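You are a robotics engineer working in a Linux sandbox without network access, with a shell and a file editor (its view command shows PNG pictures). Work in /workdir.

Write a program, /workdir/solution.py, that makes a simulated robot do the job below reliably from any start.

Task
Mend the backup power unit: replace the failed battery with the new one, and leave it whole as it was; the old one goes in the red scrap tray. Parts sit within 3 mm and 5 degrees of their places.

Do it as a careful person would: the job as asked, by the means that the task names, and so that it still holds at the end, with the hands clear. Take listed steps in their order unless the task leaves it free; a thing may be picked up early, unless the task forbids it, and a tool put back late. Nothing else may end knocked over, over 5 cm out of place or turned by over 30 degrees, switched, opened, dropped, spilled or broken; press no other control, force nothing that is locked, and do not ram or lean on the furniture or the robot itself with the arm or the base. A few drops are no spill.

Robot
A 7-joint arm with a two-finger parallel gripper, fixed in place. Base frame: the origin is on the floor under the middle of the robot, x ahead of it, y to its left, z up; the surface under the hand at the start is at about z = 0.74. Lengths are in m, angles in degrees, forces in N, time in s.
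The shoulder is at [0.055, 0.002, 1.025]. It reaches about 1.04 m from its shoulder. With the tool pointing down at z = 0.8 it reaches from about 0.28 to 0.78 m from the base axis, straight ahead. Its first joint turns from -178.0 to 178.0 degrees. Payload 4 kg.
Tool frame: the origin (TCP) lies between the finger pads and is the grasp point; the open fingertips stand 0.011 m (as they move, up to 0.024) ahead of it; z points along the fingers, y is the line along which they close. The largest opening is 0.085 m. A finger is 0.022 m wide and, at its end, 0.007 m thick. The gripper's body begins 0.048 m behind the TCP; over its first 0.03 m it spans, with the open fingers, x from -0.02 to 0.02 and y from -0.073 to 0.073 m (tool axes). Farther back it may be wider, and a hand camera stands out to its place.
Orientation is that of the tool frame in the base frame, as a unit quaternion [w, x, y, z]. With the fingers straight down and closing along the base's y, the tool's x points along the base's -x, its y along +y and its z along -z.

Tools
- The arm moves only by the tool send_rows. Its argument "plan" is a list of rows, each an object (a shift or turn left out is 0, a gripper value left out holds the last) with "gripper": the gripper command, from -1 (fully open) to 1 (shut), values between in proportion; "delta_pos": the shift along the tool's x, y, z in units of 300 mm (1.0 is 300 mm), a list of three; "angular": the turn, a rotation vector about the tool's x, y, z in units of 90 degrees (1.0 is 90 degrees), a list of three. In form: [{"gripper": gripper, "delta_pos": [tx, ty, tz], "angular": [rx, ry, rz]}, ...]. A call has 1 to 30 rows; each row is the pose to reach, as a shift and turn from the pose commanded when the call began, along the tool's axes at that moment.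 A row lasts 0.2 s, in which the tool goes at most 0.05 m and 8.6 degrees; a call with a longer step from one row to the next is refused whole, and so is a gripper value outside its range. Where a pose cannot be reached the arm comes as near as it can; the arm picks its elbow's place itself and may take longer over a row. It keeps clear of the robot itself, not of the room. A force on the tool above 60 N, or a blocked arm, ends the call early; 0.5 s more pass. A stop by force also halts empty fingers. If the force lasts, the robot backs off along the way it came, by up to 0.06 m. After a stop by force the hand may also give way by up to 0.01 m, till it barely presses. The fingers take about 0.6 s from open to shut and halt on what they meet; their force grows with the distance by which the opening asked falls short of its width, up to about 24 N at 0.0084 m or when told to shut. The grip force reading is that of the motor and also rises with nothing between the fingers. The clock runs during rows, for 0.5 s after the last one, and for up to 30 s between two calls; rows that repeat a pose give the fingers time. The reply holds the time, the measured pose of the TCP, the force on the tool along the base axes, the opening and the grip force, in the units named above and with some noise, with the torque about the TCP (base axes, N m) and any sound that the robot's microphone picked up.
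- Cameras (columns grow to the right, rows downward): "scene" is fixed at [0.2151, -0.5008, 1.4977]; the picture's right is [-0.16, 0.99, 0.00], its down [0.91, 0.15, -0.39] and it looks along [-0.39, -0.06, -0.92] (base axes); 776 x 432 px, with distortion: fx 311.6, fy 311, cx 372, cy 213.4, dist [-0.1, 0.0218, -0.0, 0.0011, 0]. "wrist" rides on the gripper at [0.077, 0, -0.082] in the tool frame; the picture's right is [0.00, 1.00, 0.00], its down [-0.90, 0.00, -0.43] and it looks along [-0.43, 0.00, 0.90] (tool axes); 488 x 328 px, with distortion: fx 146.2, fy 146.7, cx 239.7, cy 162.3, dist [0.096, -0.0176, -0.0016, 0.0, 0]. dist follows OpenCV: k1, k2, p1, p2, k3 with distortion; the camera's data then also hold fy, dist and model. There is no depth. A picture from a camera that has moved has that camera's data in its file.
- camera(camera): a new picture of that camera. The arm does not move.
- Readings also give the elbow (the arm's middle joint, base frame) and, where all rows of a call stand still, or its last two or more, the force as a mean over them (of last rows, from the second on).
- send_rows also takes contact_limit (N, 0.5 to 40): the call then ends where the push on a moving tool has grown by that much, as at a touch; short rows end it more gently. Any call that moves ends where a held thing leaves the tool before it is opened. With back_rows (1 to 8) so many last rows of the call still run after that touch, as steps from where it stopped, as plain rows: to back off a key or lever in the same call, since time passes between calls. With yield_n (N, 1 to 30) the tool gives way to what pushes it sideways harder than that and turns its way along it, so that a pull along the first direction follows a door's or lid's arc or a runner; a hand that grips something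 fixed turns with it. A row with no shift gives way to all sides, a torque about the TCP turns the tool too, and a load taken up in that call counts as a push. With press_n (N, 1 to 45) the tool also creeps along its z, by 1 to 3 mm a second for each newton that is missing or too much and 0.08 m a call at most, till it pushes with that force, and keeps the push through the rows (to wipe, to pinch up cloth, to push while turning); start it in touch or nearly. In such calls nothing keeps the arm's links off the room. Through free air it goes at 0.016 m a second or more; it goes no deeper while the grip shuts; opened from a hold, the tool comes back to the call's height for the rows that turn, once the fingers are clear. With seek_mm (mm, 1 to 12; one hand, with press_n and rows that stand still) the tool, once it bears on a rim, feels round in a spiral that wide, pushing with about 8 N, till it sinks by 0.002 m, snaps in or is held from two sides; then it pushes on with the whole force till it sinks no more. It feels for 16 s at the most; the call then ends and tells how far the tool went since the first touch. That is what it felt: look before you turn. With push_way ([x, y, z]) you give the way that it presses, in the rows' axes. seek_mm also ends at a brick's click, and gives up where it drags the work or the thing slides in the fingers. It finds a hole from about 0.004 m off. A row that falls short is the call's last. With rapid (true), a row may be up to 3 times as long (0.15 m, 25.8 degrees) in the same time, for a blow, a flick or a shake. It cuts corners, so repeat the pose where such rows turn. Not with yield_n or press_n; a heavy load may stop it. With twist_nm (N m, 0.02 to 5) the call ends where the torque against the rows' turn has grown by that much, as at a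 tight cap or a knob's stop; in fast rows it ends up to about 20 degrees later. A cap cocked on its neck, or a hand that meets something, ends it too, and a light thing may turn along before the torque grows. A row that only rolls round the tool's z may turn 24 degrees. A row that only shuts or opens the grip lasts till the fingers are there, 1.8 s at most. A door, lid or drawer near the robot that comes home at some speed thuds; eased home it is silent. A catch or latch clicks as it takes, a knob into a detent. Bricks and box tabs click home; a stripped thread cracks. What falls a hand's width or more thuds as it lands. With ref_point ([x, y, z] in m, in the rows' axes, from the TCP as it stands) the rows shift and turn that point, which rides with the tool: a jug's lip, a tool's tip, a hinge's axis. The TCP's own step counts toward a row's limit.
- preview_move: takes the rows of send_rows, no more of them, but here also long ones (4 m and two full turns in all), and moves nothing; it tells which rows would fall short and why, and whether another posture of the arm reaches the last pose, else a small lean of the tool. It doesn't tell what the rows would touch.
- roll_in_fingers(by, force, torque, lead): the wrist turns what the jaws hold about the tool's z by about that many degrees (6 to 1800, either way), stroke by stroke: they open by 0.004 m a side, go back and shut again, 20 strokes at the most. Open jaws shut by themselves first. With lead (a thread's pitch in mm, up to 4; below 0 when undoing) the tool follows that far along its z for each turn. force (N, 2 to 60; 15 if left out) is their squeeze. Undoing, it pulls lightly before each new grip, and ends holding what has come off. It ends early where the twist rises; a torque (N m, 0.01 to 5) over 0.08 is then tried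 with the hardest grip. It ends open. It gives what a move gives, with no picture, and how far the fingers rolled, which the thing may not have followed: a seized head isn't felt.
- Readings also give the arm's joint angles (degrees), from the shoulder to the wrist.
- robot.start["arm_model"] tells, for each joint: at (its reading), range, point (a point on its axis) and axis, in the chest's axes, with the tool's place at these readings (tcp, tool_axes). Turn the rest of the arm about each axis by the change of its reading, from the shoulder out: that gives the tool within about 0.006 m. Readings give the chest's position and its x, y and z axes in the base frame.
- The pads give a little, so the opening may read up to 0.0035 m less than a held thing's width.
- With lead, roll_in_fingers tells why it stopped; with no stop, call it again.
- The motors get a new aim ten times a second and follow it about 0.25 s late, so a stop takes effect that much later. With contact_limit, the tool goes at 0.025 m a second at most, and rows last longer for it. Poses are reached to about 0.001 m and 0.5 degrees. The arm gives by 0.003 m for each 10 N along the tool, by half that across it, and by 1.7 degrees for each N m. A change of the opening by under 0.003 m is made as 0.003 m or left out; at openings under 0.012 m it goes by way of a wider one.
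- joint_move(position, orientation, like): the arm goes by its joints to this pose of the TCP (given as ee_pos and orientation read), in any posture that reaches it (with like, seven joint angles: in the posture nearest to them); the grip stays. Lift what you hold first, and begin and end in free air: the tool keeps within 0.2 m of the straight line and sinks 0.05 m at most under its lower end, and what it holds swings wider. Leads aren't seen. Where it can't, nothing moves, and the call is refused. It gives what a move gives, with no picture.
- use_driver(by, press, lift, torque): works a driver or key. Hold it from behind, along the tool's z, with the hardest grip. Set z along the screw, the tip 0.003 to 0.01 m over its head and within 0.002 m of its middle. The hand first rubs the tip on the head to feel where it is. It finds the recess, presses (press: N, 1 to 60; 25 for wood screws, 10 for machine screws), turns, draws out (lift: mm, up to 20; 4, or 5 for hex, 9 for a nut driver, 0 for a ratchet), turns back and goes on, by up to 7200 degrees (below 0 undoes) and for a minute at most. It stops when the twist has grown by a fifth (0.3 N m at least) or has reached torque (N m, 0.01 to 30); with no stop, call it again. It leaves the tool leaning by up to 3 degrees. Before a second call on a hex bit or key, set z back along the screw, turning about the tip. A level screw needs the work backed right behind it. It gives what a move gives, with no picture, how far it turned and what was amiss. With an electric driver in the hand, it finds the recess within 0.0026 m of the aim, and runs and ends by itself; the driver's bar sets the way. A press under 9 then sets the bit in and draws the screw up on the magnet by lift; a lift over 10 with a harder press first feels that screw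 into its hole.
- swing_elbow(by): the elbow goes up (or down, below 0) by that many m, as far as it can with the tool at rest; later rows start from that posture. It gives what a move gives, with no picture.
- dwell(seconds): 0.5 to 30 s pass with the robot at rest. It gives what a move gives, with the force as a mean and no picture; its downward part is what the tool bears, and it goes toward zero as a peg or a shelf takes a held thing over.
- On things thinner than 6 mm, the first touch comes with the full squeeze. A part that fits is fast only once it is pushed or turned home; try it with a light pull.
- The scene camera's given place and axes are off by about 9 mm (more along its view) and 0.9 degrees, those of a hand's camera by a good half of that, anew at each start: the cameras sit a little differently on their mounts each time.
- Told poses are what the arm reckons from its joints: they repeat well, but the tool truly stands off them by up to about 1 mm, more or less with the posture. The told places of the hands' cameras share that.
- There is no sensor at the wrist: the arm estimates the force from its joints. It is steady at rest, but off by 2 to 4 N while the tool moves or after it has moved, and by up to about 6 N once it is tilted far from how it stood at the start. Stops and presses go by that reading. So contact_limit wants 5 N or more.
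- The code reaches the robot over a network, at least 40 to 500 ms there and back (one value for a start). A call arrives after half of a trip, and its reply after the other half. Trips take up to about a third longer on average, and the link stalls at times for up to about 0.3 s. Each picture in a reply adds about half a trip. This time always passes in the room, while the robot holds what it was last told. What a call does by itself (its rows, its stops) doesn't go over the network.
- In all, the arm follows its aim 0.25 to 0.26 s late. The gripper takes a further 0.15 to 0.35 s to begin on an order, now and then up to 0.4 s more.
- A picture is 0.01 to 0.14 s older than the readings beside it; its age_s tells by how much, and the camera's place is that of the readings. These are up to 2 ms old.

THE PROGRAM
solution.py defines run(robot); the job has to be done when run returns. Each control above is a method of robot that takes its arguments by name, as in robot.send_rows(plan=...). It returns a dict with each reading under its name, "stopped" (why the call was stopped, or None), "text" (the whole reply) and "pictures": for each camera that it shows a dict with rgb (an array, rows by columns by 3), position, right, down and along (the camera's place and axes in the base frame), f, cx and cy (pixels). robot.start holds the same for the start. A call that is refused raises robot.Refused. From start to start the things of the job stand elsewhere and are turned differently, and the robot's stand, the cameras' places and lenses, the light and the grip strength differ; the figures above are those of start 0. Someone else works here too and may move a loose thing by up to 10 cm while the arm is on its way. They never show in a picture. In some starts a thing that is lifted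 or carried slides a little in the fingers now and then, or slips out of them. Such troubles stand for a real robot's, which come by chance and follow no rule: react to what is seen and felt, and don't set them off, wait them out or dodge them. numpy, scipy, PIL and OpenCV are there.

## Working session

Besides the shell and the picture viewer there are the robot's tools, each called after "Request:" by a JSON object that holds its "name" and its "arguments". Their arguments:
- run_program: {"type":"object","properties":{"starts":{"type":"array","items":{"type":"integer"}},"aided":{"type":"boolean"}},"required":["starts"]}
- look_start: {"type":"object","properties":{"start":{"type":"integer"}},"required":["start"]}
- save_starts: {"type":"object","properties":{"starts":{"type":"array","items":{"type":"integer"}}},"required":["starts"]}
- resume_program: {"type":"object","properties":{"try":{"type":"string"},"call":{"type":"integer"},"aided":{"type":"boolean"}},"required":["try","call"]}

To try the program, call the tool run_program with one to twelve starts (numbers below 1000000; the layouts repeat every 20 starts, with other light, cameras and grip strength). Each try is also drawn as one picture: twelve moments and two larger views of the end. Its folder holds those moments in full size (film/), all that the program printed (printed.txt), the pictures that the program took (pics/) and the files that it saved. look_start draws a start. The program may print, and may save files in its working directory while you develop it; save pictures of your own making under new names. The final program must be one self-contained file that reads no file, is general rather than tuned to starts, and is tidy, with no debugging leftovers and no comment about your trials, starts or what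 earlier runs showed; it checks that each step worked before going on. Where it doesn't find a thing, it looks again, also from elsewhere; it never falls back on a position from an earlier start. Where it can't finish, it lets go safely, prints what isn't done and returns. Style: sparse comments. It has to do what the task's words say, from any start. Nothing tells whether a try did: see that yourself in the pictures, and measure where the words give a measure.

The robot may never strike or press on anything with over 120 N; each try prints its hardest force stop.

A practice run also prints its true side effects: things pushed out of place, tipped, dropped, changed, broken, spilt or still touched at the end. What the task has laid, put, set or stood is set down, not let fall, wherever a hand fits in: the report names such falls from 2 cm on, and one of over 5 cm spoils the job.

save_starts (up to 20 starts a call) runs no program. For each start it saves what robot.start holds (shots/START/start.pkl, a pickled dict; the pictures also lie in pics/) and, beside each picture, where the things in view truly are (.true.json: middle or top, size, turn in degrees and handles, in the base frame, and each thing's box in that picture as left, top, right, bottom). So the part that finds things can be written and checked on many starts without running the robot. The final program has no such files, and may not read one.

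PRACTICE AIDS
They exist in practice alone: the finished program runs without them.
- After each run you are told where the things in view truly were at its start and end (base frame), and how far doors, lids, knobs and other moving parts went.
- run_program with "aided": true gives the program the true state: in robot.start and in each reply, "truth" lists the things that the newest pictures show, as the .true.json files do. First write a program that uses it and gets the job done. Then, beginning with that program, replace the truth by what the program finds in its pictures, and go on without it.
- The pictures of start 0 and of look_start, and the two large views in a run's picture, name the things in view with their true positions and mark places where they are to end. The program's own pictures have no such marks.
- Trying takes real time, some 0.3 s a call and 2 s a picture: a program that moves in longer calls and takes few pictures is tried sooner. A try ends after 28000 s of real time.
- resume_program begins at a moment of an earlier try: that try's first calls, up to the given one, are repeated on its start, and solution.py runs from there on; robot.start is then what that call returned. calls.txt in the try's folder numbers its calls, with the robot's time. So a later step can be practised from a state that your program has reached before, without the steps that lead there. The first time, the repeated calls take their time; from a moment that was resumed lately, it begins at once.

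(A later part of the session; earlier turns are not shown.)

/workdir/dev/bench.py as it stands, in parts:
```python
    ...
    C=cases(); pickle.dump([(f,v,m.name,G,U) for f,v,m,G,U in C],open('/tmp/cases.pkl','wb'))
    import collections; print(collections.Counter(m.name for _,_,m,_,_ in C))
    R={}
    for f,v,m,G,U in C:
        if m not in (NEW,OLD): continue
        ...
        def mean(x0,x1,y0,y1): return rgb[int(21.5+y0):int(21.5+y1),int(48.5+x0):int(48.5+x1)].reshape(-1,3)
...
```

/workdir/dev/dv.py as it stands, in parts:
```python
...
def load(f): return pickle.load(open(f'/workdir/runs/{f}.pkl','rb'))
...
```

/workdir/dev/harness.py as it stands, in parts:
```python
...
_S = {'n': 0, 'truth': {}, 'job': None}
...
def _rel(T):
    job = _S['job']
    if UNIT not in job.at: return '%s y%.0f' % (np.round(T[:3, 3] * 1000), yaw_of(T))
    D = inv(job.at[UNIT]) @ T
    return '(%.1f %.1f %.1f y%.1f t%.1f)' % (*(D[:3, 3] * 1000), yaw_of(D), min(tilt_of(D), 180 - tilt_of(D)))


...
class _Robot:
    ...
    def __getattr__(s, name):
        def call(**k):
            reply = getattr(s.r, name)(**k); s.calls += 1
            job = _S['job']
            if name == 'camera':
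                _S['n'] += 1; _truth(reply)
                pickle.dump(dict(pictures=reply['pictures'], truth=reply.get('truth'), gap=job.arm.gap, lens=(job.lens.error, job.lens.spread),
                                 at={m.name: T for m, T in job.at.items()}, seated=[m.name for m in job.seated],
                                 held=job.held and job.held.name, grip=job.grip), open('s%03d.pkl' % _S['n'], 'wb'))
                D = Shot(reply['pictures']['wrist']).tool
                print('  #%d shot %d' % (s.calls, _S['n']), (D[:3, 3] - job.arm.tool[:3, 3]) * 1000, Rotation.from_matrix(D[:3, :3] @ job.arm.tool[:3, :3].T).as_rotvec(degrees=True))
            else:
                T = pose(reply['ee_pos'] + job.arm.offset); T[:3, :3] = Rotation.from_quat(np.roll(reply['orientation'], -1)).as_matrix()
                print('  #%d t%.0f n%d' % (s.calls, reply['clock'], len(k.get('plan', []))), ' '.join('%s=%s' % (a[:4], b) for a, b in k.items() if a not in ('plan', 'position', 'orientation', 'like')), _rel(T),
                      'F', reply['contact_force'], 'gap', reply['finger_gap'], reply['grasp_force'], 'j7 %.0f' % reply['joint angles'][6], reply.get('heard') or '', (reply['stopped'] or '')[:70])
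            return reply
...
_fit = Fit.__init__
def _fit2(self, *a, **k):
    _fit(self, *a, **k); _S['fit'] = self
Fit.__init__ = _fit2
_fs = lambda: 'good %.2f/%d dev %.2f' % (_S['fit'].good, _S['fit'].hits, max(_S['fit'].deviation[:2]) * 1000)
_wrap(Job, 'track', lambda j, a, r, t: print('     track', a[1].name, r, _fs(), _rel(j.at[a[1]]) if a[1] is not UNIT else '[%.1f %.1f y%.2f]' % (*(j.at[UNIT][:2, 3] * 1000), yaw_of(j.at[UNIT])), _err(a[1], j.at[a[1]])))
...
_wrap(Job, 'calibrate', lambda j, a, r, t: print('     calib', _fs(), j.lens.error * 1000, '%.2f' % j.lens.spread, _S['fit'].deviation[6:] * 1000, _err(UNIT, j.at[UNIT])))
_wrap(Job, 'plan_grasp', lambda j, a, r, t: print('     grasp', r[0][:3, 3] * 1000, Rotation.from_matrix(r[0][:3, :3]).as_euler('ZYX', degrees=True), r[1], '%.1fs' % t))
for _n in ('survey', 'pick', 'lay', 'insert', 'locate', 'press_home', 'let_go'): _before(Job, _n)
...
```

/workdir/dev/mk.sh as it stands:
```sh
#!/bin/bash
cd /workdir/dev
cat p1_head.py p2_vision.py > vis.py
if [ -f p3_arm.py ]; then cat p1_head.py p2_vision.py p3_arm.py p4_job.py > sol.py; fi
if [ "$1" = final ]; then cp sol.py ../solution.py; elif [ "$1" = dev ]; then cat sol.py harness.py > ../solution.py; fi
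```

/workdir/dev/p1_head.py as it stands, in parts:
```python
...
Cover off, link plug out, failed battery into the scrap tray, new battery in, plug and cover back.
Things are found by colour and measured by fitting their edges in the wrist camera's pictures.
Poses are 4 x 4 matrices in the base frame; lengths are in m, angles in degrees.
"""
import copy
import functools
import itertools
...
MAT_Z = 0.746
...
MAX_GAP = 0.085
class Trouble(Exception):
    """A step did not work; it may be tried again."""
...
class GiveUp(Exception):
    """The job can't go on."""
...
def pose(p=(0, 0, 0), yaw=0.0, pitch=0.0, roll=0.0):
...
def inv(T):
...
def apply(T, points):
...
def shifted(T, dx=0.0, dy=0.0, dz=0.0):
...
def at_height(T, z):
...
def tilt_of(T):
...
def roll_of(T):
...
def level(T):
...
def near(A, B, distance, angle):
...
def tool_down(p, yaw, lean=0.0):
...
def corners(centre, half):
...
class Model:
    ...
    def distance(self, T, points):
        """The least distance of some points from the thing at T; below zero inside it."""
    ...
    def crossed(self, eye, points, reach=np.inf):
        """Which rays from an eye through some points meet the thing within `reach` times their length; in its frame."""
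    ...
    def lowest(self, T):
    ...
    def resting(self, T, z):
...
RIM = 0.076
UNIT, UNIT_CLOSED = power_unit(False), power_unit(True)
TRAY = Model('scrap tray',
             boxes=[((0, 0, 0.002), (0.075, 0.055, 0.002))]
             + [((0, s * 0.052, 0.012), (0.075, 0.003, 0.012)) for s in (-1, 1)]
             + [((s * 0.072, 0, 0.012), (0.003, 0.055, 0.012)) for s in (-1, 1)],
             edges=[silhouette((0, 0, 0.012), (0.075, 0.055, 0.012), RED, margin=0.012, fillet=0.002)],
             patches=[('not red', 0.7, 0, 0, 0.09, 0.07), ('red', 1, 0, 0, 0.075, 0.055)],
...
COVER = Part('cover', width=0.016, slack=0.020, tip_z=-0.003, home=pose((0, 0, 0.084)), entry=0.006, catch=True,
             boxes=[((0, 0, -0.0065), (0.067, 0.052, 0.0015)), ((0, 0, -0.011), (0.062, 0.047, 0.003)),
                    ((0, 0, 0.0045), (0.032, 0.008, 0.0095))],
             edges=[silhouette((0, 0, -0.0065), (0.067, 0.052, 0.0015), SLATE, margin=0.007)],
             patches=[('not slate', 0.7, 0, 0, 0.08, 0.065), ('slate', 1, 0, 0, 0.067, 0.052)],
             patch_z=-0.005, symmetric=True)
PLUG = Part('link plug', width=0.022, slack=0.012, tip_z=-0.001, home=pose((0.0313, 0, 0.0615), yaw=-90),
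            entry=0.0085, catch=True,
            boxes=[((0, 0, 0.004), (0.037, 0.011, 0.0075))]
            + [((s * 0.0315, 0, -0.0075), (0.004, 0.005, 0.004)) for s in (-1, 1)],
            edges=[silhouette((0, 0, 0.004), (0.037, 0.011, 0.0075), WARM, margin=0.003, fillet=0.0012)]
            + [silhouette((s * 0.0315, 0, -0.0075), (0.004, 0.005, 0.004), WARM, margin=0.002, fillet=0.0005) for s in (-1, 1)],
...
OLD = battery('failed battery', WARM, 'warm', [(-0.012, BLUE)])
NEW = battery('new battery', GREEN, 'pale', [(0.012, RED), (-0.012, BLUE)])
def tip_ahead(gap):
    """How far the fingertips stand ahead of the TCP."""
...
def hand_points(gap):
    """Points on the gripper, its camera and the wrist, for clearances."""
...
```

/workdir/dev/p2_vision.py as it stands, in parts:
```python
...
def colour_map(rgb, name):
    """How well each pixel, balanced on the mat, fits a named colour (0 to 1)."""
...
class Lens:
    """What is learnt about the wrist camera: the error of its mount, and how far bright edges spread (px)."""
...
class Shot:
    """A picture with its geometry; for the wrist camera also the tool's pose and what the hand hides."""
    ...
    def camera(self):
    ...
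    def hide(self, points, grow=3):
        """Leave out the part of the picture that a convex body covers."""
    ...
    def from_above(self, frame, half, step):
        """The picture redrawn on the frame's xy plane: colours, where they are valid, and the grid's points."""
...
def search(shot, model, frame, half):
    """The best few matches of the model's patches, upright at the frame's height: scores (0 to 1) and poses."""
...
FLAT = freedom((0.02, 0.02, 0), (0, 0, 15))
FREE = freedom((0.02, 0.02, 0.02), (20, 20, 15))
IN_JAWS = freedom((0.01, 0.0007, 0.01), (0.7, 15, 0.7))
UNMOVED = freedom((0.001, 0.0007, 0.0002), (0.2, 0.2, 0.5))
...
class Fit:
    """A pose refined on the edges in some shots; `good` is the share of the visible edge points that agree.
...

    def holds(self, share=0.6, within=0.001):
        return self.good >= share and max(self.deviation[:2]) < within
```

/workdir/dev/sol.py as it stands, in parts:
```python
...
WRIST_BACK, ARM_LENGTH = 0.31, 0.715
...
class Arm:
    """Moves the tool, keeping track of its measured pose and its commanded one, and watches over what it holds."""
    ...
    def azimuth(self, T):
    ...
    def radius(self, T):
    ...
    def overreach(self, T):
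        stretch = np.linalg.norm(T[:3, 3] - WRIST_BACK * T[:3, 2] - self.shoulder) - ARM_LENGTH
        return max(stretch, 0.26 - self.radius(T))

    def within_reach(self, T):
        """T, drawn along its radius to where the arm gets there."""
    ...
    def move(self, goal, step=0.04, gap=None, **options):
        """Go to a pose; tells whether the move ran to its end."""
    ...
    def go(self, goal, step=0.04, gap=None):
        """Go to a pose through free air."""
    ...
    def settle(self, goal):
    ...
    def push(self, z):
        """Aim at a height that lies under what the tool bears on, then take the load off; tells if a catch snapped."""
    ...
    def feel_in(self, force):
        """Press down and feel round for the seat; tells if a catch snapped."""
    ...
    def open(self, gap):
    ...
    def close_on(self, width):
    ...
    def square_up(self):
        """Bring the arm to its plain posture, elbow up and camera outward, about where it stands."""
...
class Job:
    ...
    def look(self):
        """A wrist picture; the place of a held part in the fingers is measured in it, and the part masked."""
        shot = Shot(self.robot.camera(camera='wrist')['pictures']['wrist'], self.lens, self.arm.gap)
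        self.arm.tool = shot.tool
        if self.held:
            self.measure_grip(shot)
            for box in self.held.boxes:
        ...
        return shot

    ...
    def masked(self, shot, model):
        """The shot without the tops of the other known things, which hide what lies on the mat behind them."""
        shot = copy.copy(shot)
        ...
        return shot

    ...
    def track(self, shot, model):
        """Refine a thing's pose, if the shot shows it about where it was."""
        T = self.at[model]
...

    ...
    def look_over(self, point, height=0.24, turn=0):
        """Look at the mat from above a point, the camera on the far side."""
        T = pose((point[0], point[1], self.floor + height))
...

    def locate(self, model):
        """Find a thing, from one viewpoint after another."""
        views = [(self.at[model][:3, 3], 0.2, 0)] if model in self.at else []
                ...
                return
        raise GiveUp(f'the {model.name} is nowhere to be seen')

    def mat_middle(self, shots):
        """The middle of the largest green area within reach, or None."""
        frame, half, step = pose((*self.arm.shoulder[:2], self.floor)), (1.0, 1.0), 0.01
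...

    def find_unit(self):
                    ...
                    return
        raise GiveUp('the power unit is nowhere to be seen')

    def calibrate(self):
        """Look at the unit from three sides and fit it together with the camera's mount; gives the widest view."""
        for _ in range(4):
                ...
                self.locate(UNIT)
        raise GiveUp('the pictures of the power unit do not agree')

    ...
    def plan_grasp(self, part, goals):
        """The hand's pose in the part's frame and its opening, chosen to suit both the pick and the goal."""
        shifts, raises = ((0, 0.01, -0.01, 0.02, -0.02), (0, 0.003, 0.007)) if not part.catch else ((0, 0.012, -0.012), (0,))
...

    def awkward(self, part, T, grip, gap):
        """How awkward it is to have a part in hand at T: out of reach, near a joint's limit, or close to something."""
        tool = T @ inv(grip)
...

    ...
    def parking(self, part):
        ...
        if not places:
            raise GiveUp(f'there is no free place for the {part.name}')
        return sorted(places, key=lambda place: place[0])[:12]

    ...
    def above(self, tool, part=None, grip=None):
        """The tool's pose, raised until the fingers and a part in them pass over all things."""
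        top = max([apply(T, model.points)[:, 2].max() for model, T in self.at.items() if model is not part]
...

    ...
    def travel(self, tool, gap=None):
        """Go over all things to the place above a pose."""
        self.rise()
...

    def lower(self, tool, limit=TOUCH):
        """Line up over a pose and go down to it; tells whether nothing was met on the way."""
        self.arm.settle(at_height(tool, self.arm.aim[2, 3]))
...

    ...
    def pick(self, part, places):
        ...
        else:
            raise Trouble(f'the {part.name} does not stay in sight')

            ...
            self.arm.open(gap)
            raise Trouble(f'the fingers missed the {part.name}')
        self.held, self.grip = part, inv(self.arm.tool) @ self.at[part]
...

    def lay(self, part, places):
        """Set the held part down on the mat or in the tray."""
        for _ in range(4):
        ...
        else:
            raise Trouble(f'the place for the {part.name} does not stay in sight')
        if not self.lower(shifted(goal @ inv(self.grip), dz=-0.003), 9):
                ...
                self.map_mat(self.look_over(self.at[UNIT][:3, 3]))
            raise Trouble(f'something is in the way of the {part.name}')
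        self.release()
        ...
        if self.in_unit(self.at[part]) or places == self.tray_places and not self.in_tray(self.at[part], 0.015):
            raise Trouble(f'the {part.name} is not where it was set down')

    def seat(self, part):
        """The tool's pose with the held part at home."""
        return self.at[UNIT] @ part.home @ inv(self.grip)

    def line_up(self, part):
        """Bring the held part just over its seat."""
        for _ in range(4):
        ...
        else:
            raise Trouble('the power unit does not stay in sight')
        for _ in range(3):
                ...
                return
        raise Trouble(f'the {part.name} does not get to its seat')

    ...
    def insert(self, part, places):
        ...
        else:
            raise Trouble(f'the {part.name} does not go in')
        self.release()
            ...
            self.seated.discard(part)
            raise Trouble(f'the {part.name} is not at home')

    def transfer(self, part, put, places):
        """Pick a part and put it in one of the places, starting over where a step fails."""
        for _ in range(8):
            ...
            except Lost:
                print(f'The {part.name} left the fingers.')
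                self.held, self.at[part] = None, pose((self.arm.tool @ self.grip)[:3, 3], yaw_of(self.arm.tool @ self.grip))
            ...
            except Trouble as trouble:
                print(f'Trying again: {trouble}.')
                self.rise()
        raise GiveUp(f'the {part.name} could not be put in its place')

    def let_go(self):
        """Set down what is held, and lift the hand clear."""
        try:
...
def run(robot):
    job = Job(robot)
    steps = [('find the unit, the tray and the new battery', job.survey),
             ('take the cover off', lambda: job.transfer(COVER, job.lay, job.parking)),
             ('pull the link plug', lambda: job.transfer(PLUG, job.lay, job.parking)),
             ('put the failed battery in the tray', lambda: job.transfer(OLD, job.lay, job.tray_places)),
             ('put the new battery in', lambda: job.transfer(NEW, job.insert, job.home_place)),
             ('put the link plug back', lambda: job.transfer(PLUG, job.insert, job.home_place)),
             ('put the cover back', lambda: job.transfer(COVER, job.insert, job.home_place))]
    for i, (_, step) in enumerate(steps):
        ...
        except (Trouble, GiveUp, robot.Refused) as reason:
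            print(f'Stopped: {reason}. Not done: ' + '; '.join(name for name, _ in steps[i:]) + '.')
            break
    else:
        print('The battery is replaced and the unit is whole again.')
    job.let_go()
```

```bash
cd /workdir/dev; cat > p4_job.py <<'E'
# ---------------------------------------------------------------- the job

TOUCH = 12

# A way to take a part: the hand's pose in the part's frame, the width gripped, the opening, and where it goes next.
Grasp = collections.namedtuple('Grasp', 'hand width gap places')


class Job:
    def __init__(self, robot):
        self.robot, self.arm, self.lens = robot, Arm(robot), Lens()
        self.at = {}
        self.seated = set()
        self.held, self.grasp, self.grip = None, None, None
        self.free_mat, self.back = None, None

    # ------------------------------------------------------------ looking

    def look(self):
        """A wrist picture; the place of a held part in the fingers is measured in it, and the part masked."""
        shot = Shot(self.robot.camera(camera='wrist')['pictures']['wrist'], self.lens, self.arm.gap)
        self.arm.tool = shot.tool
        if self.held:
            self.measure_grip(shot)
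            for box in self.held.boxes:
                shot.hide(apply(shot.tool @ self.grip, corners(*box)))
        return shot

    def measure_grip(self, shot):
        T = shot.tool @ self.grip
        fit = max((Fit([shot], self.held, shifted(T, dz=dz), IN_JAWS, axes=shot.tool) for dz in (0, -0.005, -0.01, 0.005)),
                  key=lambda fit: fit.hits)
        if near(fit.pose, T, 0.0012, 1.5):
            fit = Fit([shot], self.held, T, UNMOVED, radii=(3, 2, 1.5), axes=shot.tool)
        if fit.holds(0.6):
            self.grip = inv(shot.tool) @ fit.pose

    def masked(self, shot, model):
        """The shot without the tops of the other known things, which hide what lies on the mat behind them."""
        shot = copy.copy(shot)
        shot.free = shot.free.copy()
        for other, T in self.at.items():
            if other not in (model, TRAY, self.held) and other not in self.seated:
                shot.hide(apply(T, other.face))
        return shot

    def hidden(self, shot, model, T):
        return any(other.crossed(apply(inv(U), shot.camera[:3, 3]), apply(inv(U), [apply(T, (0, 0, model.patch_z))]), 1)[0]
                   for other, U in self.at.items() if other not in (model, self.held))

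    def in_unit(self, T):
        x, y, _ = apply(inv(self.at[UNIT]), T[:3, 3])
        return abs(x - 0.0386) < 0.11 and abs(y) < 0.06

    def in_tray(self, T, margin=0.0):
        return TRAY in self.at and np.all(abs(apply(inv(self.at[TRAY]), T[:3, 3])[:2]) < np.array((0.069, 0.049)) - margin)

    def note(self, model, T):
        """Keep where a thing is; what sits in the unit moves with it."""
        if model is UNIT:
            for part in self.seated:
                self.at[part] = T @ inv(self.at[UNIT]) @ self.at[part]
        elif model.symmetric and model in self.at and T[:3, 0] @ self.at[model][:3, 0] < 0:
            T = T @ pose(yaw=180)
        self.at[model] = T

    def looks_of(self, model):
        return UNIT_CLOSED if model is UNIT and (COVER in self.seated or UNIT not in self.at) else model

    def measure(self, shot, model, T):
        """The best fit of a thing about T; a loose part may also have toppled, or lean on something."""
        best = Fit([shot], self.looks_of(model), T, FLAT)
        if isinstance(model, Part) and model not in self.seated:
            for roll in (90, -90, 180) if model.topples else ():
                fit = Fit([shot], model, model.resting(T @ pose(roll=roll), model.lowest(T)), FLAT)
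                if fit.good > best.good + 0.04:
                    best = fit
            if 0.2 < best.good < 0.8:
                fit = Fit([shot], model, best.pose, FREE)
                if (fit.good > max(best.good + 0.15, 0.8) and model.lowest(fit.pose) > MAT_Z - 0.008
                        and not near(fit.pose, best.pose, 0.002, 5)):
                    best = fit
        return best

    def track(self, shot, model, share=0.6):
        """Refine a thing's pose, if the shot shows it about where it was."""
        T = self.at[model]
        fit = self.measure(shot if self.in_unit(T) else self.masked(shot, model), model, T)
        if fit.holds(share):
            self.note(model, fit.pose)
        return fit.holds(share)

    def spot(self, shot, model, place, half):
        """Search a shot for a thing within a window round a place; for a part also in and on the unit."""
        loose = isinstance(model, Part)
        windows = [(shot if model is UNIT else self.masked(shot, model), at_height(place, MAT_Z - model.bottom), half)]
        if loose:
            home = self.at[UNIT] @ model.home
            windows += [(shot, home, (0.04, 0.04)), (shot, model.resting(home, MAT_Z + RIM), (0.15, 0.15))]
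        best, found = 1.35, None
        for view, frame, size in windows:
            for score, T in search(view, self.looks_of(model), frame, size):
                if score + 1 < best or loose and ((view is shot) != self.in_unit(T) or self.hidden(shot, model, T)):
                    continue
                fit = self.measure(view, model, shifted(T, dz=0.004) if loose and self.in_tray(T) else T)
                if fit.holds(0.5) and score + fit.good > best:
                    best, found = score + fit.good, fit.pose
        if found is not None:
            self.note(model, found)
        return found is not None

    def sight(self, shot, model):
        return self.track(shot, model) or self.spot(shot, model, level(self.at[model]), (0.14, 0.14))

    def look_over(self, point, height=0.24, turn=0):
        """Look at the mat from above a point, the camera on the far side."""
        T = pose((point[0], point[1], MAT_Z + height))
        self.travel(self.arm.within_reach(tool_down(T[:3, 3], self.arm.azimuth(T) + turn)), None if self.held else MAX_GAP)
        return self.look()

    def locate(self, model):
        """Find a thing, from one viewpoint after another."""
        views = [(self.at[model][:3, 3], 0.2, 0)] if model in self.at else []
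        views += [(apply(self.at[UNIT], (x, y, 0)), 0.24, turn)
                  for y, turn in ((0.05, 0), (0.13, 70), (-0.03, -70)) for x in (0.03, -0.2, 0.26)]
        for view in views:
            if self.spot(self.look_over(*view), model, self.at[UNIT], (0.55, 0.35)):
                return
        raise GiveUp(f'the {model.name} is nowhere to be seen')

    def mat_middle(self, shots):
        """The middle of the largest green area within reach, or None."""
        frame, green = pose((*self.arm.shoulder[:2], MAT_Z)), False
        for shot in shots:
            rgb, valid, points = shot.from_above(frame, (1.0, 1.0), 0.01)
            green = green | (valid & (colour_map(rgb, 'green') > 0.5))
        green &= abs(np.linalg.norm(points - frame[:3, 3], axis=-1) - 0.6) < 0.35
        count, labels, stats, _ = cv2.connectedComponentsWithStats(cv2.dilate(green.astype(np.uint8), np.ones((5, 5))))
        if count > 1 and stats[1:, 4].max() > 100:
            return points[labels == 1 + np.argmax(stats[1:, 4])].mean(0)

    def find_unit(self):
        pictures = self.robot.start['pictures']
        shots = [Shot(pictures['scene']), Shot(pictures['wrist'], self.lens)]
        self.arm.square_up()
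        here = self.arm.azimuth(self.arm.tool)
        sweep = [apply(pose(self.arm.shoulder, here + turn), (0.5, 0, 0)) for turn in (0, -45, -90, 45, 90)]
        for place in [None, None] + [p for spot in sweep for p in (spot, None)]:
            height = 0.24 if place is None else 0.33
            place = self.mat_middle(shots) if place is None else place
            if place is not None:
                shots.append(self.look_over(place, height))
                if self.spot(shots[-1], UNIT, pose(place), (0.45, 0.45)):
                    return
        raise GiveUp('the power unit is nowhere to be seen')

    def calibrate(self):
        """Look at the unit from three sides and fit it together with the camera's mount; gives the widest view."""
        for _ in range(4):
            middle = apply(self.at[UNIT], (0.035, 0, 0))
            shots = [self.look_over(middle, 0.17, -100), self.look_over(apply(self.at[UNIT], (0.02, 0.04, 0))),
                     self.look_over(middle, 0.15, 100)]
            start = self.at[UNIT]
            fit = Fit(shots, UNIT_CLOSED, start, FLAT, radii=(14, 10, 6, 4, 2.5, 1.5), calibrate=True)
            if fit.holds(0.75):
                self.note(UNIT, fit.pose)
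                return shots[1]
            self.lens.error = np.zeros(6)
            if not self.spot(shots[-1], UNIT, start, (0.14, 0.14)):
                self.locate(UNIT)
        raise GiveUp('the pictures of the power unit do not agree')

    def map_mat(self, shot):
        """Note how far each point of the mat is from anything that is not bare mat, and where its far edge lies."""
        frame, half, step = self.at[UNIT], np.array((0.45, 0.25)), 0.005
        if apply(inv(frame), self.arm.shoulder)[1] < 0:
            frame = frame @ pose(yaw=180)
        rgb, valid, _ = shot.from_above(frame, half, step)
        green = valid & (colour_map(rgb, 'green') > 0.3)
        behind = valid & ~self.masked(shot, None).from_above(frame, half, step)[1]
        room = cv2.distanceTransform(np.pad(green | behind, 1).astype(np.uint8), cv2.DIST_L2, 3)[1:-1, 1:-1] * step
        self.free_mat = lambda points: map_coordinates(room, ((apply(inv(frame), points)[:, :2] + half) / step).T[::-1], order=1).min()
        self.back = frame @ pose((0, np.argmax(green.mean(1) > 0.25) * step - half[1], 0))

    def survey(self):
        self.find_unit()
        self.at.update({part: self.at[UNIT] @ part.home for part in (COVER, PLUG, OLD)})
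        self.seated = {COVER, PLUG, OLD}
        shot = self.calibrate()
        self.map_mat(shot)
        for model in (TRAY, NEW):
            if not self.spot(shot, model, self.at[UNIT], (0.45, 0.25)):
                self.locate(model)

    # ------------------------------------------------------------ planning

    def clearance(self, points, but):
        """How far some points keep from the things, the mat, and whatever leans back behind the mat."""
        return min([model.distance(T, points) for model, T in self.at.items() if model is not but]
                   + [points[:, 2].min() - MAT_Z, (apply(inv(self.back), points) @ (0, 1, 0.3)).min()])

    def upright_grasps(self, part, places):
        leans, shifts, raises = (((0, 6, -6), (0, 0.012, -0.012), (0,)) if part.catch else
                                 ((0, 7, -7, 14, -14, 20, -20), (0, 0.01, -0.01, 0.02, -0.02), (0, 0.003, 0.007)))
        for flip, lean, dx, dz, slack in itertools.product((0, 180), leans, shifts, raises, (part.slack, 0.006)):
            tip = (dx, 0, part.tip_z + dz + 0.011 * np.sin(np.radians(abs(lean))))
            hand = tool_down(tip, flip, lean) @ pose((0, 0, -tip_ahead(part.width)))
            yield (flip / 360 + 0.06 * abs(lean) + 80 * abs(dx) + 200 * dz + (slack < part.slack),
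                   Grasp(hand, part.width, part.width + slack, places))

    def toppled_grasps(self, part):
        """By the ends, to set it down a quarter turn nearer to upright; failing that by the sides, to a roomier place."""
        roll, (middle, half) = 90 * round(roll_of(self.at[part]) / 90), part.boxes[0]
        body = pose(middle) @ pose(roll=-roll)
        for turn in [-roll, 0] if abs(roll) == 90 else [90, -90, 0]:
            width = 2 * half[0 if turn else 2 if abs(roll) == 90 else 1]
            attitudes = [pose(yaw=yaw, roll=roll + turn) for yaw in range(0, 360, 90 if turn else 180)]
            places = functools.partial(self.parking, attitudes=attitudes, space=0.12)
            for flip, lean, depth in itertools.product((0, 180), (35, 55, 25, 65) if turn else (0,), (0.005, 0.002, -0.002)):
                hand = (body @ pose(roll=-lean * np.sign(turn)) @ tool_down((0, 0, 0), flip + (90 if turn else 0))
                        @ pose((0, 0, depth - tip_ahead(width))))
                yield (0.05 * abs(lean - 45) + 3 * (not turn) - 200 * (depth - 0.005),
                       Grasp(hand, width, min(width + part.slack, MAX_GAP), places))

    def plan_grasp(self, part, places):
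        """The grasp that best suits both the pick and the place that follows."""
        grasps = self.upright_grasps(part, places) if tilt_of(self.at[part]) < 45 else self.toppled_grasps(part)
        goals, least, best = {}, np.inf, None
        for cost, grasp in sorted(grasps, key=lambda option: option[0]):
            if cost < least:
                cost += self.awkward(part, self.at[part], inv(grasp.hand), grasp.gap)
            if cost < least:
                if grasp.places not in goals:
                    goals[grasp.places] = grasp.places(part)
                cost += self.best_goal(part, goals[grasp.places], inv(grasp.hand), grasp.gap)[0]
            if cost < least:
                least, best = cost, grasp
        return best

    def awkward(self, part, T, grip, gap):
        """How awkward it is to have a part in hand at T: out of reach, near a joint's limit, or close to something."""
        tool = T @ inv(grip)
        room = self.clearance(apply(tool, hand_points(round(gap, 3))), part)
        return (1000 * max(self.arm.overreach(tool), self.arm.overreach(self.above(tool, part, grip)), 0)
                + 0.3 * max(abs(self.arm.roll(tool)) - 150, 0) + 2000 * max(0.003 - room, 0) + 30 * max(0.012 - room, 0))

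    def best_goal(self, part, goals, grip, gap):
        least, best = np.inf, None
        for cost, T in goals:
            if cost - goals[0][0] < least:
                cost += self.awkward(part, T, grip, gap) - goals[0][0]
                if cost < least:
                    least, best = cost, T
        return least, best

    def parking(self, part, attitudes=(np.eye(4),), space=0.03):
        """Free places on the mat near the unit with their costs, cheapest first; attitudes count from the part's home."""
        poses = [part.resting(self.at[UNIT] @ part.home @ attitude, MAT_Z) for attitude in attitudes]
        rim, places = np.vstack([apply(T, part.face) for T in poses]), []
        for xy in itertools.product(np.arange(-0.3, 0.36, 0.02), np.arange(-0.155, 0.17, 0.01)):
            shift = self.at[UNIT][:3, :2] @ xy
            edge_room = self.free_mat(rim + shift)
            if edge_room > 0.004:
                room = min(model.distance(U, rim + shift) - (0 if model in (UNIT, TRAY) else 0.025)
                           for model, U in self.at.items() if model is not part and model not in self.seated)
                if room > 0.005:
                    places.append((5 * np.hypot(*xy) + 2 * max(1 - room / space, 0) + 40 * max(0.02 - edge_room, 0), *shift))
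        if not places:
            raise GiveUp(f'there is no free place for the {part.name}')
        return [(cost, shifted(T, *shift)) for cost, *shift in sorted(places)[:30] for T in poses]

    def tray_places(self, part):
        tray = self.at[TRAY]
        flip = 180 * (tray[:3, 0] @ self.at[part][:3, 0] < 0)
        return sorted(((70 * np.hypot(x, y), tray @ pose((x, y, 0.004 - part.bottom), flip))
                       for x in (0, -0.01, 0.01) for y in (0, -0.016, 0.016)), key=lambda place: place[0])

    def home_place(self, part):
        return [(0, self.at[UNIT] @ part.home)]

    # ------------------------------------------------------------ moving

    def above(self, tool, part=None, grip=None):
        """The tool's pose, raised until the fingers and a part in them pass over all things."""
        top = max([apply(T, model.points)[:, 2].max() for model, T in self.at.items() if model is not part] + [MAT_Z + RIM])
        low = part.lowest(tool @ grip) if part else tool[2, 3] - 0.025
        return shifted(tool, dz=max(top + 0.022 - low, 0))

    def rise(self):
        goal = self.above(self.arm.aim, self.held, self.grip)
        if goal[2, 3] > self.arm.aim[2, 3] + 0.006:
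            self.arm.go(goal, 0.02 if self.held else 0.04)

    def travel(self, tool, gap=None):
        """Go over all things to the place above a pose."""
        self.rise()
        self.arm.go(self.above(tool, self.held, self.grip), 0.03 if self.held else 0.045, gap)

    def lower(self, tool, limit=TOUCH):
        """Line up over a pose and go down to it; tells whether nothing was met on the way."""
        self.arm.settle(at_height(tool, self.arm.aim[2, 3]))
        return self.arm.move(tool, 0.005, contact_limit=limit)

    def release(self):
        part, self.held = self.held, None
        self.at[part] = self.arm.tool @ self.grip
        self.arm.open(self.grasp.gap)
        self.rise()

    def approach(self, part, places):
        """Bring the open hand over a part; gives the grasp."""
        for _ in range(5):
            planned, grasp = self.at[part], self.plan_grasp(part, places)
            self.travel(planned @ grasp.hand, grasp.gap)
            shot, landmark = self.look(), UNIT if part in self.seated else part
            if not self.sight(shot, landmark):
                self.locate(landmark)
            elif near(planned, self.at[part], 0.006, 4):
                return grasp
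        raise Trouble(f'the {part.name} does not stay in sight')

    def pick(self, part, places):
        grasp = self.approach(part, places)
        planned = self.at[part]
        clear = self.lower(planned @ grasp.hand)
        seen = self.track(self.look(), UNIT if part.catch and part in self.seated else part, 0.5)
        if not (clear and seen and near(planned, self.at[part], 0.004, 6)):
            raise Trouble(f'the {part.name} is not where the hand came down')
        self.arm.settle(self.at[part] @ grasp.hand)
        if not self.arm.close_on(grasp.width):
            self.arm.open(grasp.gap)
            raise Trouble(f'the fingers missed the {part.name}')
        self.held, self.grasp, self.grip = part, grasp, inv(self.arm.tool) @ self.at[part]
        self.seated.discard(part)
        self.arm.go(shifted(self.arm.aim, dz=part.entry + 0.012), 0.006)

    def lay(self, part, places):
        """Set the held part down on the mat or in the tray."""
        in_tray = places == self.tray_places
        for _ in range(4):
            planned = self.best_goal(part, places(part), self.grip, self.grasp.gap)[1]
            self.travel(planned @ inv(self.grip))
            shot = self.look()
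            if in_tray and not self.sight(shot, TRAY):
                self.locate(TRAY)
                continue
            goal = self.best_goal(part, places(part), self.grip, self.grasp.gap)[1] if in_tray else planned
            if near(planned, goal, 0.025, 15):
                break
        else:
            raise Trouble(f'the place for the {part.name} does not stay in sight')
        if not self.lower(shifted(goal @ inv(self.grip), dz=-0.003), 9):
            self.look()
        if (self.arm.tool @ self.grip)[2, 3] > goal[2, 3] + 0.005:
            if not in_tray:
                self.map_mat(self.look_over(self.at[UNIT][:3, 3]))
            raise Trouble(f'something is in the way of the {part.name}')
        self.release()
        self.at[part] = part.resting(level(self.at[part]) @ inv(level(goal)) @ goal, part.lowest(goal))
        shot = self.look()
        for model in (TRAY, part) if in_tray else (part,):
            if not self.sight(shot, model):
                self.locate(model)
                shot = self.look()
        if self.in_unit(self.at[part]) or in_tray and not self.in_tray(self.at[part], 0.015):
            raise Trouble(f'the {part.name} is not where it was set down')

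    def seat(self, part):
        """The tool's pose with the held part at home."""
        return self.at[UNIT] @ part.home @ inv(self.grip)

    def line_up(self, part):
        """Bring the held part just over its seat."""
        for _ in range(4):
            planned = self.seat(part)
            self.travel(planned)
            if not self.sight(self.look(), UNIT):
                self.locate(UNIT)
            elif near(at_height(planned, 0), at_height(self.seat(part), 0), 0.01, 5):
                break
        else:
            raise Trouble('the power unit does not stay in sight')
        for _ in range(3):
            planned = shifted(self.seat(part), dz=part.entry + 0.004)
            self.lower(planned)
            if not self.track(self.look(), UNIT, 0.45):
                raise Trouble('the power unit has moved')
            goal = shifted(self.seat(part), dz=part.entry + 0.004)
            if near(planned, goal, 0.002, 1.5) and near(self.arm.tool, goal, 0.003, 2):
                self.arm.settle(goal)
                return
        raise Trouble(f'the {part.name} does not get to its seat')

    def press_home(self, part, feel):
        snapped = False
        if feel:
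            snapped = self.arm.feel_in(24 if part.catch else 10)
        elif part.catch:
            snapped = self.arm.push(self.seat(part)[2, 3] - 0.013)
        else:
            self.arm.move(at_height(self.arm.aim, self.seat(part)[2, 3] - 0.004), 0.004, contact_limit=TOUCH)
        if not snapped:
            self.look()
        standing = self.arm.tool[2, 3] - self.seat(part)[2, 3]
        if part.catch and not snapped and standing < part.entry / 2:
            snapped = self.arm.push(self.seat(part)[2, 3] - 0.02)
        return snapped if part.catch else standing < 0.004

    def insert(self, part, places):
        for attempt in range(4):
            self.line_up(part)
            if self.press_home(part, feel=attempt % 2 == 1):
                break
            self.arm.go(shifted(self.arm.aim, dz=part.entry + 0.01), 0.006)
        else:
            raise Trouble(f'the {part.name} does not go in')
        self.release()
        self.seated.add(part)
        shot = self.look()
        self.sight(shot, UNIT)
        self.at[part] = home = self.at[UNIT] @ part.home
        if self.sight(shot, part) and not near(self.at[part], home, 0.005, 5):
            self.seated.discard(part)
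            raise Trouble(f'the {part.name} is not at home')

    def transfer(self, part, put, places):
        """Pick a part and put it in one of the places, starting over where a step fails."""
        for _ in range(12):
            try:
                if not self.held:
                    self.pick(part, places)
                if self.grasp.places == places:
                    return put(part, places)
                print(f'The {part.name} has toppled and is being set upright.')
                self.lay(part, self.grasp.places)
            except Lost:
                print(f'The {part.name} left the fingers.')
                self.held, self.at[part] = None, level(self.arm.tool @ self.grip)
                self.locate(part)
            except Trouble as trouble:
                print(f'Trying again: {trouble}.')
        raise GiveUp(f'the {part.name} could not be put in its place')

    def let_go(self):
        """Set down what is held, and lift the hand clear."""
        try:
            if self.held:
                self.lay(self.held, self.parking)
        except (Trouble, GiveUp):
            if self.held and self.arm.width:
                self.arm.move(shifted(self.arm.tool, dz=-0.25), 0.005, contact_limit=9)
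                self.release()
        self.held = None
        self.arm.move(self.arm.within_reach(at_height(self.arm.tool, max(self.arm.tool[2, 3], MAT_Z + 0.22))))


def run(robot):
    job = Job(robot)
    steps = [('find the unit, the tray and the new battery', job.survey),
             ('take the cover off', lambda: job.transfer(COVER, job.lay, job.parking)),
             ('pull the link plug', lambda: job.transfer(PLUG, job.lay, job.parking)),
             ('put the failed battery in the tray', lambda: job.transfer(OLD, job.lay, job.tray_places)),
             ('put the new battery in', lambda: job.transfer(NEW, job.insert, job.home_place)),
             ('put the link plug back', lambda: job.transfer(PLUG, job.insert, job.home_place)),
             ('put the cover back', lambda: job.transfer(COVER, job.insert, job.home_place))]
    for i, (_, step) in enumerate(steps):
        try:
            step()
        except (Trouble, GiveUp, robot.Refused) as reason:
            print(f'Stopped: {reason}. Not done: ' + '; '.join(name for name, _ in steps[i:]) + '.')
            break
    else:
        print('The battery is replaced and the unit is whole again.')
    job.let_go()
E
python3 - <<'E'
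def sub(s,a,b,n=1):
    assert s.count(a)>=1,(a,s.count(a))
    return s.replace(a,b) if n==0 else s.replace(a,b,n)
s=open('p1_head.py').read(); s=sub(s,"import copy\n","import collections\nimport copy\n"); open('p1_head.py','w').write(s)
s=open('p2_vision.py').read(); s=sub(s,'''    def holds(self, share=0.6, within=0.001):
        return self.good >= share and max(self.deviation[:2]) < within''','''    def holds(self, share):
        return self.good >= share and max(self.deviation[:2]) < 0.0025'''); open('p2_vision.py','w').write(s)
s=open('p3_arm.py').read(); s=sub(s,'''        stretch = np.linalg.norm(T[:3, 3] - WRIST_BACK * T[:3, 2] - self.shoulder) - ARM_LENGTH
        return max(stretch, 0.26 - self.radius(T))''','''        wrist = T @ pose((0, 0, -WRIST_BACK))
        return max(np.linalg.norm(wrist[:3, 3] - self.shoulder) - ARM_LENGTH, 0.26 - self.radius(wrist))'''); open('p3_arm.py','w').write(s)
s=open('harness.py').read()
s=sub(s,"r[0][:3, 3] * 1000, Rotation.from_matrix(r[0][:3, :3]).as_euler('ZYX', degrees=True), r[1], '%.1fs' % t","r.hand[:3, 3] * 1000, Rotation.from_matrix(r.hand[:3, :3]).as_euler('ZYX', degrees=True), r.width, r.gap, '%.1fs' % t")
s=sub(s,"_fit(self, *a, **k); _S['fit'] = self\nFit.__init__ = _fit2","_fit(self, *a, **k); _S['fit'] = self\nFit.__init__ = _fit2\n_wrap(Job, 'measure', lambda j, a, r, t: _S.update(fit=r))")
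s=sub(s,"min(tilt_of(D), 180 - tilt_of(D)))","tilt_of(D) if tilt_of(D) < 100 else tilt_of(D) - 180)")
s=sub(s,"'j7 %.0f' % reply['joint angles'][6]","'j7 %.0f' % reply['joint angles'][6] if T[2, 2] < -0.95 else np.round(reply['joint angles']).astype(int)")
open('harness.py','w').write(s)
E
./mk.sh dev
cat > t13.py <<'E'
# offline: plan the uprighting for random toppled plugs in all layouts seen
from sol import *
import pickle,glob,time,sys
np.set_printoptions(precision=2,suppress=True,linewidth=200)
M={m.name:m for m in (UNIT,TRAY,COVER,PLUG,OLD,NEW)}
def job_of(run):
    fs=sorted(glob.glob(f'{run}/s*.pkl')); D=[pickle.load(open(f,'rb')) for f in fs]
    j=Job.__new__(Job); j.arm=Arm.__new__(Arm); j.arm.shoulder=np.array([0.06,0,1.025]); j.held=None
    k=[i for i,d in enumerate(D) if np.any(d['lens'][0])][0]
    j.lens=Lens(); j.lens.error,j.lens.spread=D[k]['lens']
    j.at={M[n]:T for n,T in D[k]['at'].items() if n not in('scrap tray','new battery')}; j.seated={COVER,PLUG,OLD}
    j.map_mat(Shot(D[k-2]['pictures']['wrist'],j.lens))
    d=[d for d in D if d['held']=='link plug' and 'new battery' in d['seated']]
    if not d: return
    j.at={M[n]:T for n,T in d[0]['at'].items()}; j.seated={NEW}
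    return j
if __name__=='__main__':
  rng=np.random.default_rng(0)
  for run in sorted(glob.glob('/workdir/runs/01[12]_*')):
    j=job_of(run)
    if not j: continue
    P=j.at[PLUG]; out=[]; t=time.time()
    for k in range(6):
        while True:
            a=rng.uniform(0,6.28); T=PLUG.resting(shifted(P,0.08*np.cos(a),0.08*np.sin(a))@pose(yaw=rng.uniform(-40,40),roll=[90,-90,90,-90,180,90][k]),MAT_Z)
            if k==5: T=PLUG.resting(j.at[UNIT]@PLUG.home@pose((0,-0.01,0),roll=90),MAT_Z+0.058); break
            rim=apply(T,PLUG.face)
            if j.free_mat(rim)>0.002 and min(m.distance(U,rim) for m,U in j.at.items() if m is not PLUG)>0.012: break
        j.at[PLUG]=T; seq=''
        for step in range(5):
            if tilt_of(j.at[PLUG])<45: break
            g=j.plan_grasp(PLUG,j.home_place); c1=j.awkward(PLUG,j.at[PLUG],inv(g.hand),g.gap)
            c2,G=j.best_goal(PLUG,g.places(PLUG),inv(g.hand),g.gap)
            seq+='%s%.0f(%.1f,%.1f) '%('E' if g.width>0.05 else 'S',180-tilt_of(j.at[PLUG]@g.hand),c1,c2)
            j.at[PLUG]=G
        out.append(seq)
    print(run[-8:],'back %.3f'%(inv(j.at[UNIT])@j.back)[1,3],'| '.join(out),'%.0fs'%(time.time()-t))
E
python3 t13.py
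```

```text
1_start0 back -0.115 S0(0.2,0.2) E35(0.3,0.2) | E35(0.2,0.2) | E25(0.2,0.2) | E35(0.2,0.2) | E35(0.6,0.3) S0(0.2,0.2) E35(0.3,0.2) | S0(0.2,0.2) E35(0.2,0.2)  20s
_start12 back -0.114 E35(0.2,0.2) | S0(0.2,0.4) E35(0.2,0.2) | E55(0.3,0.4) | E25(0.2,0.2) | E35(0.5,0.3) S0(0.2,0.4) E35(0.2,0.2) | S0(0.2,0.4) E35(0.2,0.2)  14s
_start14 back -0.115 E55(0.3,0.0) | S0(0.2,0.2) E35(0.2,0.2) | E35(0.2,0.2) | S0(1.6,0.2) E35(0.2,0.2) | S0(7.7,0.3) E35(0.5,0.3) E35(0.2,0.2) | S0(0.2,0.2) E35(0.2,0.2)  16s
1_start4 back -0.115 S0(0.2,0.2) E35(0.2,0.2) | E25(0.2,0.2) | E35(0.2,0.2) | S0(0.2,0.2) E35(0.2,0.2) | S0(0.3,0.3) E35(0.5,0.3) S0(0.2,0.2) E35(0.2,0.2) | S0(0.2,0.2) E35(0.2,0.2)  13s
1_start8 back -0.115 E35(0.2,0.2) | S0(0.2,0.2) E35(0.2,0.2) | E25(0.2,0.2) | E35(0.2,0.2) | E35(0.5,0.3) E35(0.2,0.2) | S0(0.2,0.2) E35(0.2,0.2)  8s
_start10 back -0.115 E35(0.2,0.2) | S0(0.2,0.2) E35(0.2,0.2) | S0(0.2,0.2) E35(0.2,0.2) | E35(0.2,0.2) | E35(0.5,0.3) S0(0.5,0.2) E35(0.2,0.2) | S0(0.2,0.2) E35(0.2,0.2)  10s
_start11 back -0.115 S0(8.2,0.2) E35(0.2,0.2) | S0(6.4,0.2) E35(0.2,0.2) | S0(0.2,0.2) E35(0.2,0.2) | E25(6.0,0.1) | E35(0.4,0.3) E35(0.2,0.2) | S0(0.2,0.2) E35(0.2,0.2)  7s
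_start13 back -0.115 S0(0.2,0.2) E35(0.2,0.2) | E35(0.2,0.2) | E55(0.3,0.0) | E35(0.2,0.2) | E35(2.9,0.3) E35(0.2,0.2) | S0(0.2,0.2) E35(0.2,0.2)  9s
_start15 back -0.115 E35(0.2,0.2) | E55(4.2,0.1) | E35(0.2,0.2) | E55(0.3,0.0) | E35(0.5,0.3) E35(0.2,0.2) | S0(0.2,0.2) E35(0.2,0.2)  5s
_start16 back -0.115 S0(0.2,0.2) E35(0.2,0.2) | E25(0.2,0.2) | S0(0.2,0.2) E35(0.2,0.2) | S0(0.2,0.2) E35(0.2,0.2) | E35(1.3,0.3) E35(0.2,0.2) | S0(0.2,0.2) E35(0.2,0.2)  9s
_start17 back -0.115 S0(0.2,0.2) E35(0.2,0.2) | S0(0.2,0.2) E35(0.2,0.2) | E35(0.2,0.2) | S0(0.2,0.0) E35(0.2,0.2) | E35(2.2,0.3) E25(0.2,0.2) | S0(0.2,0.2) E35(0.2,0.2)  11s
_start18 back -0.115 S0(0.2,0.2) E35(0.2,0.2) | E25(0.2,0.2) | E25(0.2,0.2) | S0(0.2,0.2) E35(0.2,0.2) | E25(0.2,0.3) E35(0.2,0.2) | S0(0.2,0.2) E35(0.2,0.2)  7s
_start19 back -0.115 E25(0.2,0.2) | E35(0.2,0.2) | S0(0.2,0.2) E25(3.3,0.2) | E25(0.2,0.2) | E35(0.7,0.3) E25(0.2,0.2) | S0(0.2,0.2) E25(3.3,0.2)  10s
_start23 back -0.115 E35(0.2,0.2) | E35(0.2,0.2) | E25(0.2,0.2) | E35(0.2,0.2) | E35(0.6,0.3) E35(0.2,0.2) | S0(0.2,0.2) E35(0.2,0.2)  7s
2_start7 back -0.115 E35(0.2,0.2) | E35(0.2,0.2) | E35(2.3,0.1) | E35(0.2,0.2) | E35(0.6,0.3) E35(0.2,0.2) | S0(0.2,0.2) E35(0.2,0.2)  7s
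```

Request:
{"name": "run_program", "arguments": {"starts": [2,5,9,12], "aided": true}}

```text
start 2: the program ran to its end; ended at 202 s after 128 calls; force stops 0; side effects: none; picture: runs/013_start2/film.png
truly, at the start (base frame, m): new battery middle [0.243, -0.381, 0.772], turned 25.0 degrees; battery cover middle [0.448, -0.308, 0.83], turned -135.0 degrees; red scrap tray top [0.627, -0.129, 0.75], turned 45.0 degrees; red scrap tray middle [0.627, -0.129, 0.758], turned -135.0 degrees
truly, at the end (base frame, m): battery cover middle [0.448, -0.308, 0.83], turned -135.0 degrees; failed battery middle [0.626, -0.129, 0.776], turned -135.0 degrees; red scrap tray top [0.627, -0.129, 0.75], turned 45.0 degrees; backup power unit middle [0.476, -0.281, 0.784], turned -135.0 degrees; green job board middle [0.435, -0.265, 0.743], turned -135.0 degrees; backup power leaflet middle [0.692, -0.414, 0.873], turned -139.0 degrees; red scrap tray middle [0.627, -0.129, 0.758], turned -135.0 degrees
The failed battery left the fingers.
The battery is replaced and the unit is whole again.

start 5: the program ran to its end; ended at 201 s after 111 calls; force stops 0; side effects: none; picture: runs/013_start5/film.png
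truly, at the start (base frame, m): new battery middle [0.25, -0.424, 0.772], turned -111.0 degrees; battery cover middle [0.448, -0.308, 0.83], turned -135.0 degrees; red scrap tray top [0.627, -0.129, 0.75], turned 45.0 degrees; green job board middle [0.435, -0.265, 0.743], turned -135.0 degrees; backup power unit middle [0.476, -0.281, 0.784], turned -135.0 degrees
truly, at the end (base frame, m): battery cover middle [0.448, -0.309, 0.83], turned -135.0 degrees; failed battery middle [0.628, -0.13, 0.776], turned -135.0 degrees; red scrap tray top [0.627, -0.129, 0.75], turned 45.0 degrees; backup power unit middle [0.476, -0.281, 0.784], turned -135.0 degrees; green job board middle [0.435, -0.265, 0.743], turned -135.0 degrees; red scrap tray middle [0.627, -0.129, 0.758], turned -135.0 degrees; backup power leaflet middle [0.753, -0.408, 0.873], turned -142.0 degrees
The battery is replaced and the unit is whole again.

start 9: the program ran to its end; ended at 184 s after 113 calls; force stops 0; side effects: none; picture: runs/013_start9/film.png
truly, at the start (base frame, m): new battery middle [0.247, -0.417, 0.772], turned 77.0 degrees; battery cover middle [0.448, -0.308, 0.83], turned -135.0 degrees; red scrap tray top [0.627, -0.13, 0.75], turned 45.0 degrees; red scrap tray middle [0.627, -0.13, 0.758], turned -135.0 degrees; backup power unit middle [0.475, -0.281, 0.784], turned -135.0 degrees; green job board middle [0.435, -0.265, 0.743], turned -135.0 degrees
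truly, at the end (base frame, m): battery cover middle [0.448, -0.308, 0.83], turned -135.0 degrees; failed battery middle [0.627, -0.129, 0.776], turned -135.0 degrees; red scrap tray top [0.627, -0.13, 0.75], turned 45.0 degrees; backup power unit middle [0.476, -0.281, 0.784], turned -135.0 degrees; green job board middle [0.435, -0.265, 0.743], turned -135.0 degrees; backup power leaflet middle [0.648, -0.498, 0.873], turned -141.0 degrees; red scrap tray middle [0.627, -0.13, 0.758], turned -135.0 degrees
The battery is replaced and the unit is whole again.

start 12: the program ran to its end; ended at 217 s after 134 calls; force stops 0; side effects: none; picture: runs/013_start12/film.png
truly, at the start (base frame, m): new battery middle [0.281, -0.429, 0.772], turned -142.0 degrees; battery cover middle [0.484, -0.273, 0.83], turned -135.0 degrees; red scrap tray top [0.663, -0.094, 0.75], turned 45.0 degrees; backup power unit middle [0.511, -0.246, 0.784], turned -135.0 degrees; red scrap tray middle [0.663, -0.094, 0.758], turned -135.0 degrees; green job board middle [0.47, -0.23, 0.743], turned -135.0 degrees
truly, at the end (base frame, m): battery cover middle [0.484, -0.273, 0.83], turned -135.0 degrees; failed battery middle [0.661, -0.093, 0.776], turned -135.0 degrees; red scrap tray top [0.663, -0.094, 0.75], turned 45.0 degrees; backup power unit middle [0.511, -0.246, 0.784], turned -135.0 degrees; green job board middle [0.47, -0.23, 0.743], turned -135.0 degrees; backup power leaflet middle [0.753, -0.415, 0.873], turned -147.0 degrees; red scrap tray middle [0.663, -0.094, 0.758], turned -135.0 degrees
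The cover left the fingers.
The battery is replaced and the unit is whole again.
```

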